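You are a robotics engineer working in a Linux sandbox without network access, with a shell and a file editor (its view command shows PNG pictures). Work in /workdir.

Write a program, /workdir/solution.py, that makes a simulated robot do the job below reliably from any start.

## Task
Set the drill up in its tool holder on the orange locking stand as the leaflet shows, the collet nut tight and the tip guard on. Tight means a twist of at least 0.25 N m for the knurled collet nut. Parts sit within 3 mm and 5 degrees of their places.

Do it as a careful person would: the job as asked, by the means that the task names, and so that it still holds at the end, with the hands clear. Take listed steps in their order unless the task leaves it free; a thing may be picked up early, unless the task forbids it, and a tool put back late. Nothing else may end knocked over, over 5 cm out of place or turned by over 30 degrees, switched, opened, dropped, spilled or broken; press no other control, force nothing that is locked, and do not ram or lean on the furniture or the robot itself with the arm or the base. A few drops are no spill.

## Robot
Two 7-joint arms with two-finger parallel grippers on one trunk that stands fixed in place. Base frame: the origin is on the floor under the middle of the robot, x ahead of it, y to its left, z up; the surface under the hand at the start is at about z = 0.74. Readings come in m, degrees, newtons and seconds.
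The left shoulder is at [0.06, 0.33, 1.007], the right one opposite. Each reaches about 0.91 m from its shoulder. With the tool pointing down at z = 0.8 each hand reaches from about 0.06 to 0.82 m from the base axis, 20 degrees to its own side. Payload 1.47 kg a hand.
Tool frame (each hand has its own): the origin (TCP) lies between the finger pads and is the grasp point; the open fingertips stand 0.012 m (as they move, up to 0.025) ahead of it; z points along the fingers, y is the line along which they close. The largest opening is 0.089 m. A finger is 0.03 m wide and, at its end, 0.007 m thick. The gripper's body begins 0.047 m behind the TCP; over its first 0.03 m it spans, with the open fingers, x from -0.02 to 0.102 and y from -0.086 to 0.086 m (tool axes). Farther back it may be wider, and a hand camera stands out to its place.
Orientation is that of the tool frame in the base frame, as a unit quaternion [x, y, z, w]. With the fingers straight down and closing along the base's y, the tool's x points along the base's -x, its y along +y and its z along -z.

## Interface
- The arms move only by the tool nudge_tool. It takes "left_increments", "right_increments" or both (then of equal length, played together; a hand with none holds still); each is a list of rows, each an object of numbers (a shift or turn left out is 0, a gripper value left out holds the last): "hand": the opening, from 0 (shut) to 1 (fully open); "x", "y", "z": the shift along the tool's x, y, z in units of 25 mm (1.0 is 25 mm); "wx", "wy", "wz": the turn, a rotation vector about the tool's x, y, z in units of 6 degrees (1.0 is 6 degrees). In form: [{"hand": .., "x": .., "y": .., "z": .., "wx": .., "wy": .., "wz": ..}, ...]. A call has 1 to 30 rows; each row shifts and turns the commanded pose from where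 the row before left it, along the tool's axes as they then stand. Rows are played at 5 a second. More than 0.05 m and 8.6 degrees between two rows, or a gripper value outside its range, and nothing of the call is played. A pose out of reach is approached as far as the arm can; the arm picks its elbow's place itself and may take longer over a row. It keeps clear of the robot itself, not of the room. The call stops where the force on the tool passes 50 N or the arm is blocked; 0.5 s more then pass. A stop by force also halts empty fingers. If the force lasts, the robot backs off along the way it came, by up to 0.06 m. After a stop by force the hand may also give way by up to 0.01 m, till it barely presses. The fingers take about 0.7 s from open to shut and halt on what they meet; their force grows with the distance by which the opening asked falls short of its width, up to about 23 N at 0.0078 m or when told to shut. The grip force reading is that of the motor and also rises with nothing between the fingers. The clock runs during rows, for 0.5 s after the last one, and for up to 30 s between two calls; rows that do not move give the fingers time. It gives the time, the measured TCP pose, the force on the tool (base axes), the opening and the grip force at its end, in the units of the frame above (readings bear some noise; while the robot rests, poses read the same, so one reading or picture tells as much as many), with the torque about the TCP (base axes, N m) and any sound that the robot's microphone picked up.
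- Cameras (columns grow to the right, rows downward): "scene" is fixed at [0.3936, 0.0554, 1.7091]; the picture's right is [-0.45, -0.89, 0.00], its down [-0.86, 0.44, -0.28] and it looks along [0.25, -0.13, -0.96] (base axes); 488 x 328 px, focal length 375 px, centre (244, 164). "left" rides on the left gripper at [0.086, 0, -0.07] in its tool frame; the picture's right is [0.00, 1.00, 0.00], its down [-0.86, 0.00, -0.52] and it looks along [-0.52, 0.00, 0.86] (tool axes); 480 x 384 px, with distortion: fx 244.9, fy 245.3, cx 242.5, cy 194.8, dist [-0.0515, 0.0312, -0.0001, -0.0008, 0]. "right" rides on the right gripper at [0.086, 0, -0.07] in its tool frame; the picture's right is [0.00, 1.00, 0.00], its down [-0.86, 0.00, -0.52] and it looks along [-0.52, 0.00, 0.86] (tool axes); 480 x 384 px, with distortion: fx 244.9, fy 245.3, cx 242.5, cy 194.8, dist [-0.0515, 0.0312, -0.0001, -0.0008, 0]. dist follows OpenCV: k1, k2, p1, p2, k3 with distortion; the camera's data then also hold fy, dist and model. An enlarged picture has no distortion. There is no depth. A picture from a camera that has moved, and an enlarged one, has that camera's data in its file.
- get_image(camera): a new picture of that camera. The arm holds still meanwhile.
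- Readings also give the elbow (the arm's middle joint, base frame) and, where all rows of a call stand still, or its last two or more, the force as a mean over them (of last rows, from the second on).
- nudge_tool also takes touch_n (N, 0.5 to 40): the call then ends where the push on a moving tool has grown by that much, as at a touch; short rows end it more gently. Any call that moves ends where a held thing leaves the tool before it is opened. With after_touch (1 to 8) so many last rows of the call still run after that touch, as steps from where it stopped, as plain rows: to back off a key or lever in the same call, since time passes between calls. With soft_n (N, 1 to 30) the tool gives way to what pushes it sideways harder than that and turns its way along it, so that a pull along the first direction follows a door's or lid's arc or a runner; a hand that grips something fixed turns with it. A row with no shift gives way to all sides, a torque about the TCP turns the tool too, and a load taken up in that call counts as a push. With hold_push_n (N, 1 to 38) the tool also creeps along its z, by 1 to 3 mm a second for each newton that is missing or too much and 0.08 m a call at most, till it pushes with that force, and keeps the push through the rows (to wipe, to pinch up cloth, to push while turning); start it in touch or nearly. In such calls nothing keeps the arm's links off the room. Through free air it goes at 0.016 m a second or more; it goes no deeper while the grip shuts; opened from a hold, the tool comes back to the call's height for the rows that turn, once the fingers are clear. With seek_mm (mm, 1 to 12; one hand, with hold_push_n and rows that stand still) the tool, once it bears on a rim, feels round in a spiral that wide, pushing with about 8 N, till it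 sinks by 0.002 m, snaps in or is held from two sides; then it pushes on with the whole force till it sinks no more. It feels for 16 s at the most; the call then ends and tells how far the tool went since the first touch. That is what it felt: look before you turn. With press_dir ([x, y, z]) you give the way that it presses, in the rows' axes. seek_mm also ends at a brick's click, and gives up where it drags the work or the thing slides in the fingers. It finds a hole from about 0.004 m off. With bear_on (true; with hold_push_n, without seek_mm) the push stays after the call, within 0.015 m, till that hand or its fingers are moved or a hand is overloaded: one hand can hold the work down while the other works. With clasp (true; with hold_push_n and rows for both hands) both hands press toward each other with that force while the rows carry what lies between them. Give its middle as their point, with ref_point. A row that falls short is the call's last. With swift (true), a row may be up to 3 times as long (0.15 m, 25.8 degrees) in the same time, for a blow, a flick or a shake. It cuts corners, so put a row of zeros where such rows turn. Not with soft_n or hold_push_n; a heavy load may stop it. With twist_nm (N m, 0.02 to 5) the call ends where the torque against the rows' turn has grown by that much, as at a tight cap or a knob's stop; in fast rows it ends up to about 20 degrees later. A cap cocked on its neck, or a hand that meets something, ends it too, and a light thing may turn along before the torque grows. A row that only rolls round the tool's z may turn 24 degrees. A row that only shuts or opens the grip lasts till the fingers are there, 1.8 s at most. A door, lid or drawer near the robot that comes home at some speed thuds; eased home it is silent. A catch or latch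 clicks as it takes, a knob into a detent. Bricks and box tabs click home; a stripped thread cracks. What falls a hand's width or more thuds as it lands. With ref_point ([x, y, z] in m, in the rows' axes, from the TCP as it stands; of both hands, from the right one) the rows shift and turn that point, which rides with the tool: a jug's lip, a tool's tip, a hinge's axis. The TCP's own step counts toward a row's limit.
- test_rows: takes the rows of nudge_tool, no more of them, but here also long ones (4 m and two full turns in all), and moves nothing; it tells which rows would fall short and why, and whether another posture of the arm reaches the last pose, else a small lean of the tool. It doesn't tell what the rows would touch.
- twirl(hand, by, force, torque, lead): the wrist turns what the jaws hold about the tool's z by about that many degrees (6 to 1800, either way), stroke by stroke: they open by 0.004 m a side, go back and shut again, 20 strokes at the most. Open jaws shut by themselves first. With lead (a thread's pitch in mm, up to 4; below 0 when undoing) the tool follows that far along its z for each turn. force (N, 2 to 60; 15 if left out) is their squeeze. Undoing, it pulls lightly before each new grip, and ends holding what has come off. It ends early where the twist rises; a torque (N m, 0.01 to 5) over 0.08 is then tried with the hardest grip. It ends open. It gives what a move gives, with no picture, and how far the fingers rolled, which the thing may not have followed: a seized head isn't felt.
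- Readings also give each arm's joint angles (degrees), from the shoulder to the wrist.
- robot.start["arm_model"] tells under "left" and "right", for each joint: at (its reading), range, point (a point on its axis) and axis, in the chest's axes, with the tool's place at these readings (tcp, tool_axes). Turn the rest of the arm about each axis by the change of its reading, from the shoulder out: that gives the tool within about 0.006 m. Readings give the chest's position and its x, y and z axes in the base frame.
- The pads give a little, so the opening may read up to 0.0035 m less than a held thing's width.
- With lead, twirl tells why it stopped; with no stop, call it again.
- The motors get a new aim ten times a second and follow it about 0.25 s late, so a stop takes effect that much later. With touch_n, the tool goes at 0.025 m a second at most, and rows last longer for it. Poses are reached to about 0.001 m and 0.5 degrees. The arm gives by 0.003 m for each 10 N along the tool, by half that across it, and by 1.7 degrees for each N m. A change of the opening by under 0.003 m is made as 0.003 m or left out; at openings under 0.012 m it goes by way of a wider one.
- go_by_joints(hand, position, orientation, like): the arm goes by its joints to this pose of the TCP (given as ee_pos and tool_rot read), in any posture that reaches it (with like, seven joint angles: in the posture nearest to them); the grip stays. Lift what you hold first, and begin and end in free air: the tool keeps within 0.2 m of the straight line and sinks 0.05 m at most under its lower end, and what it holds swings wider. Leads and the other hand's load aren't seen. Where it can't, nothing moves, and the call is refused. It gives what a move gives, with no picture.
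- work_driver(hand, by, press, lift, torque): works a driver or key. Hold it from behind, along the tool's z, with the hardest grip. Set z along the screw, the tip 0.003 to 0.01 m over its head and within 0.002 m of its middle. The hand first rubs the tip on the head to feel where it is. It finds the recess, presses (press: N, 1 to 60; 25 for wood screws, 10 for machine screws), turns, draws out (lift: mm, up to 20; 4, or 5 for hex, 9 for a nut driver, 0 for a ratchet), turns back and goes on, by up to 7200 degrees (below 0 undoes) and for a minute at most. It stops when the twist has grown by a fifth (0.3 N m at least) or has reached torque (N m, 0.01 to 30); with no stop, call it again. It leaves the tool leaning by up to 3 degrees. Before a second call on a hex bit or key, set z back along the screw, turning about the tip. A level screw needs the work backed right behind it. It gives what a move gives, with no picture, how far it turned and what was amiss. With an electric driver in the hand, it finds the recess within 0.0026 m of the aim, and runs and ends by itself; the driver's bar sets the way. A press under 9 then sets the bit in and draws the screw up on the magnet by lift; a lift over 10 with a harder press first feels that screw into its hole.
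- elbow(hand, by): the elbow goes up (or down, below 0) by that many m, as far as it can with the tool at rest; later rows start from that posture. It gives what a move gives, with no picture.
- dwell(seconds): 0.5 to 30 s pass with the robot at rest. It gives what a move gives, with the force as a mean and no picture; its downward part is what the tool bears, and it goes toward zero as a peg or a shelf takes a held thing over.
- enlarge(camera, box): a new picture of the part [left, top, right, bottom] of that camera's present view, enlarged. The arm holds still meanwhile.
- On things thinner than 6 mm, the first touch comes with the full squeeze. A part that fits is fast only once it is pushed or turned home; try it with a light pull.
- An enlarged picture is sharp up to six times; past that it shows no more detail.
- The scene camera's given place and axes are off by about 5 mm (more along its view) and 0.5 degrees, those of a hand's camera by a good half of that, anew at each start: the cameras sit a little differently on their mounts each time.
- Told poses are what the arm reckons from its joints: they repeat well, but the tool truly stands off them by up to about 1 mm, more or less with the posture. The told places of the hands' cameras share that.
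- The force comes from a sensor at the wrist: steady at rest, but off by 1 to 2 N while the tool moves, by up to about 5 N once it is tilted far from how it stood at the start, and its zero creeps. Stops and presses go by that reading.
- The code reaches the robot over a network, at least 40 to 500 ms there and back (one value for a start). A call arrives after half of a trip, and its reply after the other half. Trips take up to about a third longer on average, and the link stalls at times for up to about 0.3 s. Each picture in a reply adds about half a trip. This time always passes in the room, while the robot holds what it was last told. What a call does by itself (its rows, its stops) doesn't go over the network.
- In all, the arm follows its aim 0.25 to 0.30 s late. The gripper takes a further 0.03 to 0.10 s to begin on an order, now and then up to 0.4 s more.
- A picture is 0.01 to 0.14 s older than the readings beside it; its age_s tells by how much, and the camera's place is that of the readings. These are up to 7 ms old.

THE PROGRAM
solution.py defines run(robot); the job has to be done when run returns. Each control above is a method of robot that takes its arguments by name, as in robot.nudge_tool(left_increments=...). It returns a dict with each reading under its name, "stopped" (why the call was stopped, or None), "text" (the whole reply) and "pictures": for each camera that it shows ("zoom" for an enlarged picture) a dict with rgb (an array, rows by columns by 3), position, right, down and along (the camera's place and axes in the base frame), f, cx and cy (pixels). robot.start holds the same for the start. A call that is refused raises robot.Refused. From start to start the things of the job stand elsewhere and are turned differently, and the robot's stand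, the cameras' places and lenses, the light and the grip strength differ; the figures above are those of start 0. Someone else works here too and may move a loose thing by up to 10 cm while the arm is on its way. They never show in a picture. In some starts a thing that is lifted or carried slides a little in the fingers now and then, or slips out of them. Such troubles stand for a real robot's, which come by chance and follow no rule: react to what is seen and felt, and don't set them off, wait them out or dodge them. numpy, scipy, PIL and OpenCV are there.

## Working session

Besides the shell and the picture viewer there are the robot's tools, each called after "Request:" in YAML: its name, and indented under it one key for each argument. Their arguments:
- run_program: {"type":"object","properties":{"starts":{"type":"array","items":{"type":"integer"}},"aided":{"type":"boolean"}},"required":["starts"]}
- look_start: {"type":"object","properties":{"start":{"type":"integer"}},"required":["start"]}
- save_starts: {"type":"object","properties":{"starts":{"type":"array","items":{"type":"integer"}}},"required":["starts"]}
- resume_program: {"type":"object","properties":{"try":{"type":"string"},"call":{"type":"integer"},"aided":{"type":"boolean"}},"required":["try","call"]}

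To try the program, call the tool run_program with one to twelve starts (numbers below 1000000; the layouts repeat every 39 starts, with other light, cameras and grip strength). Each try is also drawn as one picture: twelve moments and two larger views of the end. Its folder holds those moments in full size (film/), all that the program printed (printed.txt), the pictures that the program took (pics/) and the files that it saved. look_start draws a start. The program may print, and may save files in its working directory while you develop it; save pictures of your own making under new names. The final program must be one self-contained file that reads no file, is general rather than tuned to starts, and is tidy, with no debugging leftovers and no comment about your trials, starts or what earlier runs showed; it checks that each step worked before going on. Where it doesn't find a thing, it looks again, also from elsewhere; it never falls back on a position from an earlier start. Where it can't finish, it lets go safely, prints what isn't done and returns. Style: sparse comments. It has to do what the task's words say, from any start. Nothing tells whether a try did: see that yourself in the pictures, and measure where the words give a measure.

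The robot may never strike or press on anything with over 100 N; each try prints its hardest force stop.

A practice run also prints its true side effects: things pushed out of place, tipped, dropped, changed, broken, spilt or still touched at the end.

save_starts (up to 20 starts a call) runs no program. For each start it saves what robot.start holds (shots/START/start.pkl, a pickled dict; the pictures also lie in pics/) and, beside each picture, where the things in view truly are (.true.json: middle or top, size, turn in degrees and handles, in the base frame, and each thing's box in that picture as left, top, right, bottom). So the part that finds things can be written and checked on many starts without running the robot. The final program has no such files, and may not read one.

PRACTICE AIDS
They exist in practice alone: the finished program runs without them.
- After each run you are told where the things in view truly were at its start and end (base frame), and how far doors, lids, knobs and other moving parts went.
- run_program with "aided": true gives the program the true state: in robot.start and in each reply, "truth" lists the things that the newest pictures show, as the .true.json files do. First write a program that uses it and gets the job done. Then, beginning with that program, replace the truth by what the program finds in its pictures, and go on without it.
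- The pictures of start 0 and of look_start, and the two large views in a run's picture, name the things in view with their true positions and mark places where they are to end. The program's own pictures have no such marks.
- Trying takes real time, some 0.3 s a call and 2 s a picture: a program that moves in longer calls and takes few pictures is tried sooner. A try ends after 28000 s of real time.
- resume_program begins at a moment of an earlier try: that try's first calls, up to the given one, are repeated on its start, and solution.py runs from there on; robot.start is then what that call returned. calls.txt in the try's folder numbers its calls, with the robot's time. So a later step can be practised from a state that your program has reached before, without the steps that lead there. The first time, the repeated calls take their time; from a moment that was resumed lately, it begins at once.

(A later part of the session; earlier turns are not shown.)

View /workdir/v/chk35.png

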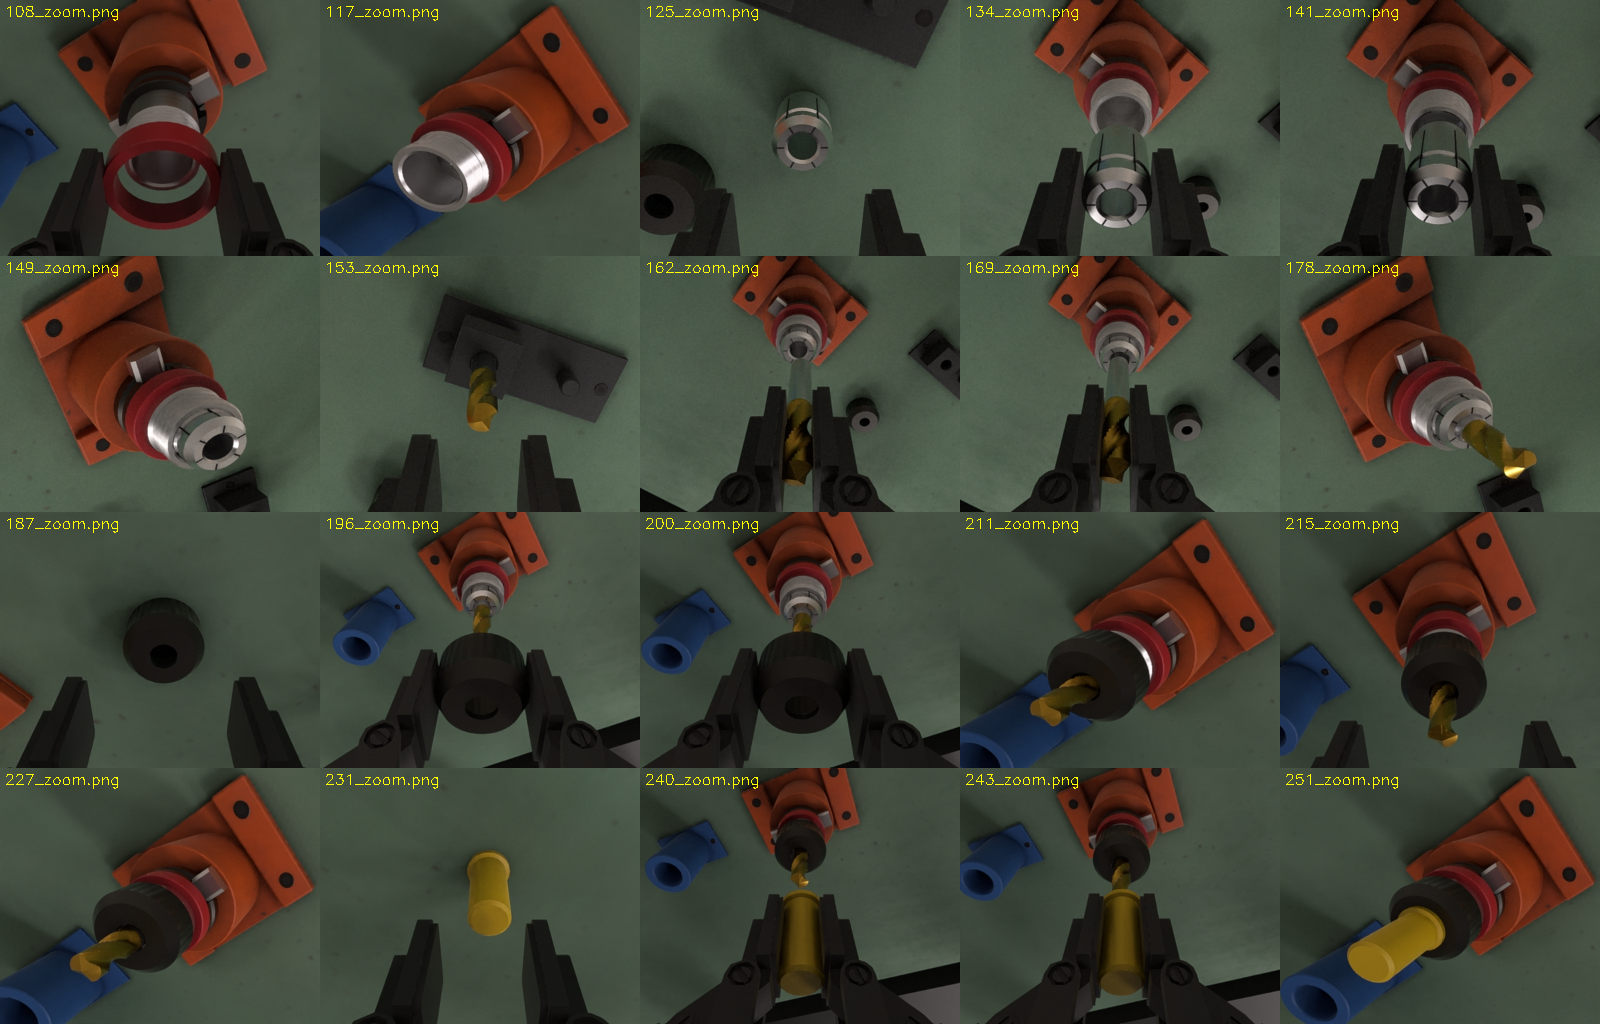

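View /workdir/runs/028_start31/film.png

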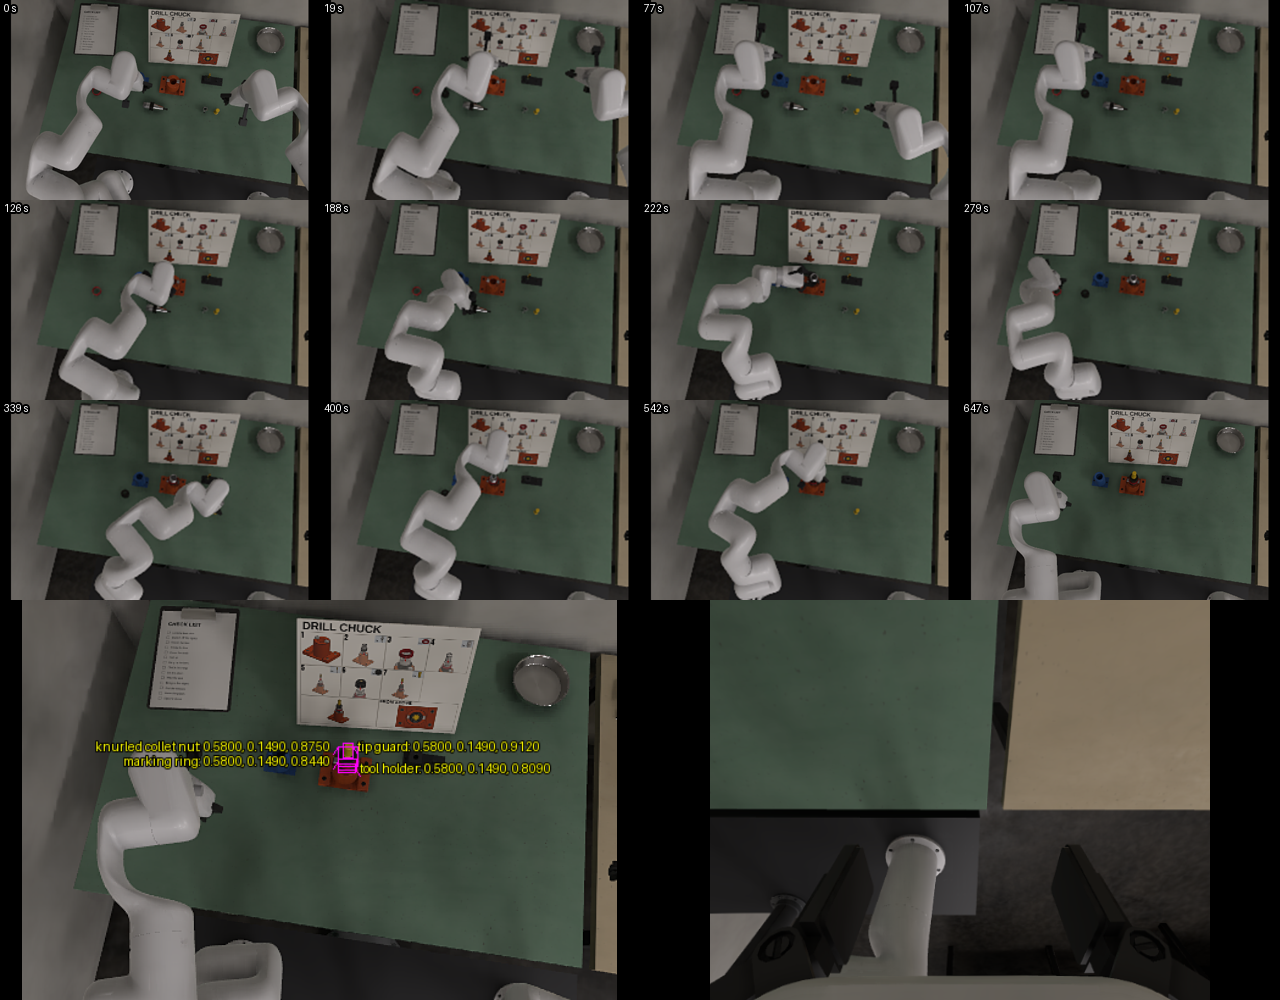

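```bash
cd /workdir && for s in 20 21 22 23 24 25 26 27 28; do echo "== $s: $(cat runs/027_start$s/printed.txt | tr '\n' '|')"; done; for s in 29 30 31 32 33 34 35 36 37 38; do echo "== $s: $(cat runs/028_start$s/printed.txt | tr '\n' '|')"; done; md5sum solution.py; grep -n "NUT_TORQUE *=\|NUT_TORQUE," solution.py | head
```

```text
== 20: The drill is set up.|
== 21: The drill is set up.|
== 22: The drill is set up.|
== 23: The drill is set up.|
== 24: The drill is set up.|
== 25: the fingers shut to 0 mm on the marking ring; trying again|The drill is set up.|
== 26: the marking ring left the fingers; trying again|The drill is set up.|
== 27: The drill is set up.|
== 28: The drill is set up.|
== 29: the fingers do not get down to the marking ring; trying again|The drill is set up.|
== 30: The drill is set up.|
== 31: the tool holder left the fingers; trying again|The drill is set up.|
== 32: the tip guard left the fingers; trying again|The drill is set up.|
== 33: The drill is set up.|
== 34: The drill is set up.|
== 35: The drill is set up.|
== 36: the collet nut left the fingers; trying again|The drill is set up.|
== 37: the drill left the fingers; trying again|the collet nut left the fingers; trying again|the collet nut left the fingers; trying again|The drill is set up.|
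== 38: The drill is set up.|
2396521134ae1e1c9380e414873a97c2  solution.py
268:NUT_TRAVEL, NUT_LEAD, NUT_TORQUE = 6, 1.5, 0.4
1677:            reply = arm.call("twirl", hand=arm.hand, by=1800, force=15, torque=NUT_TORQUE, lead=NUT_LEAD)
```

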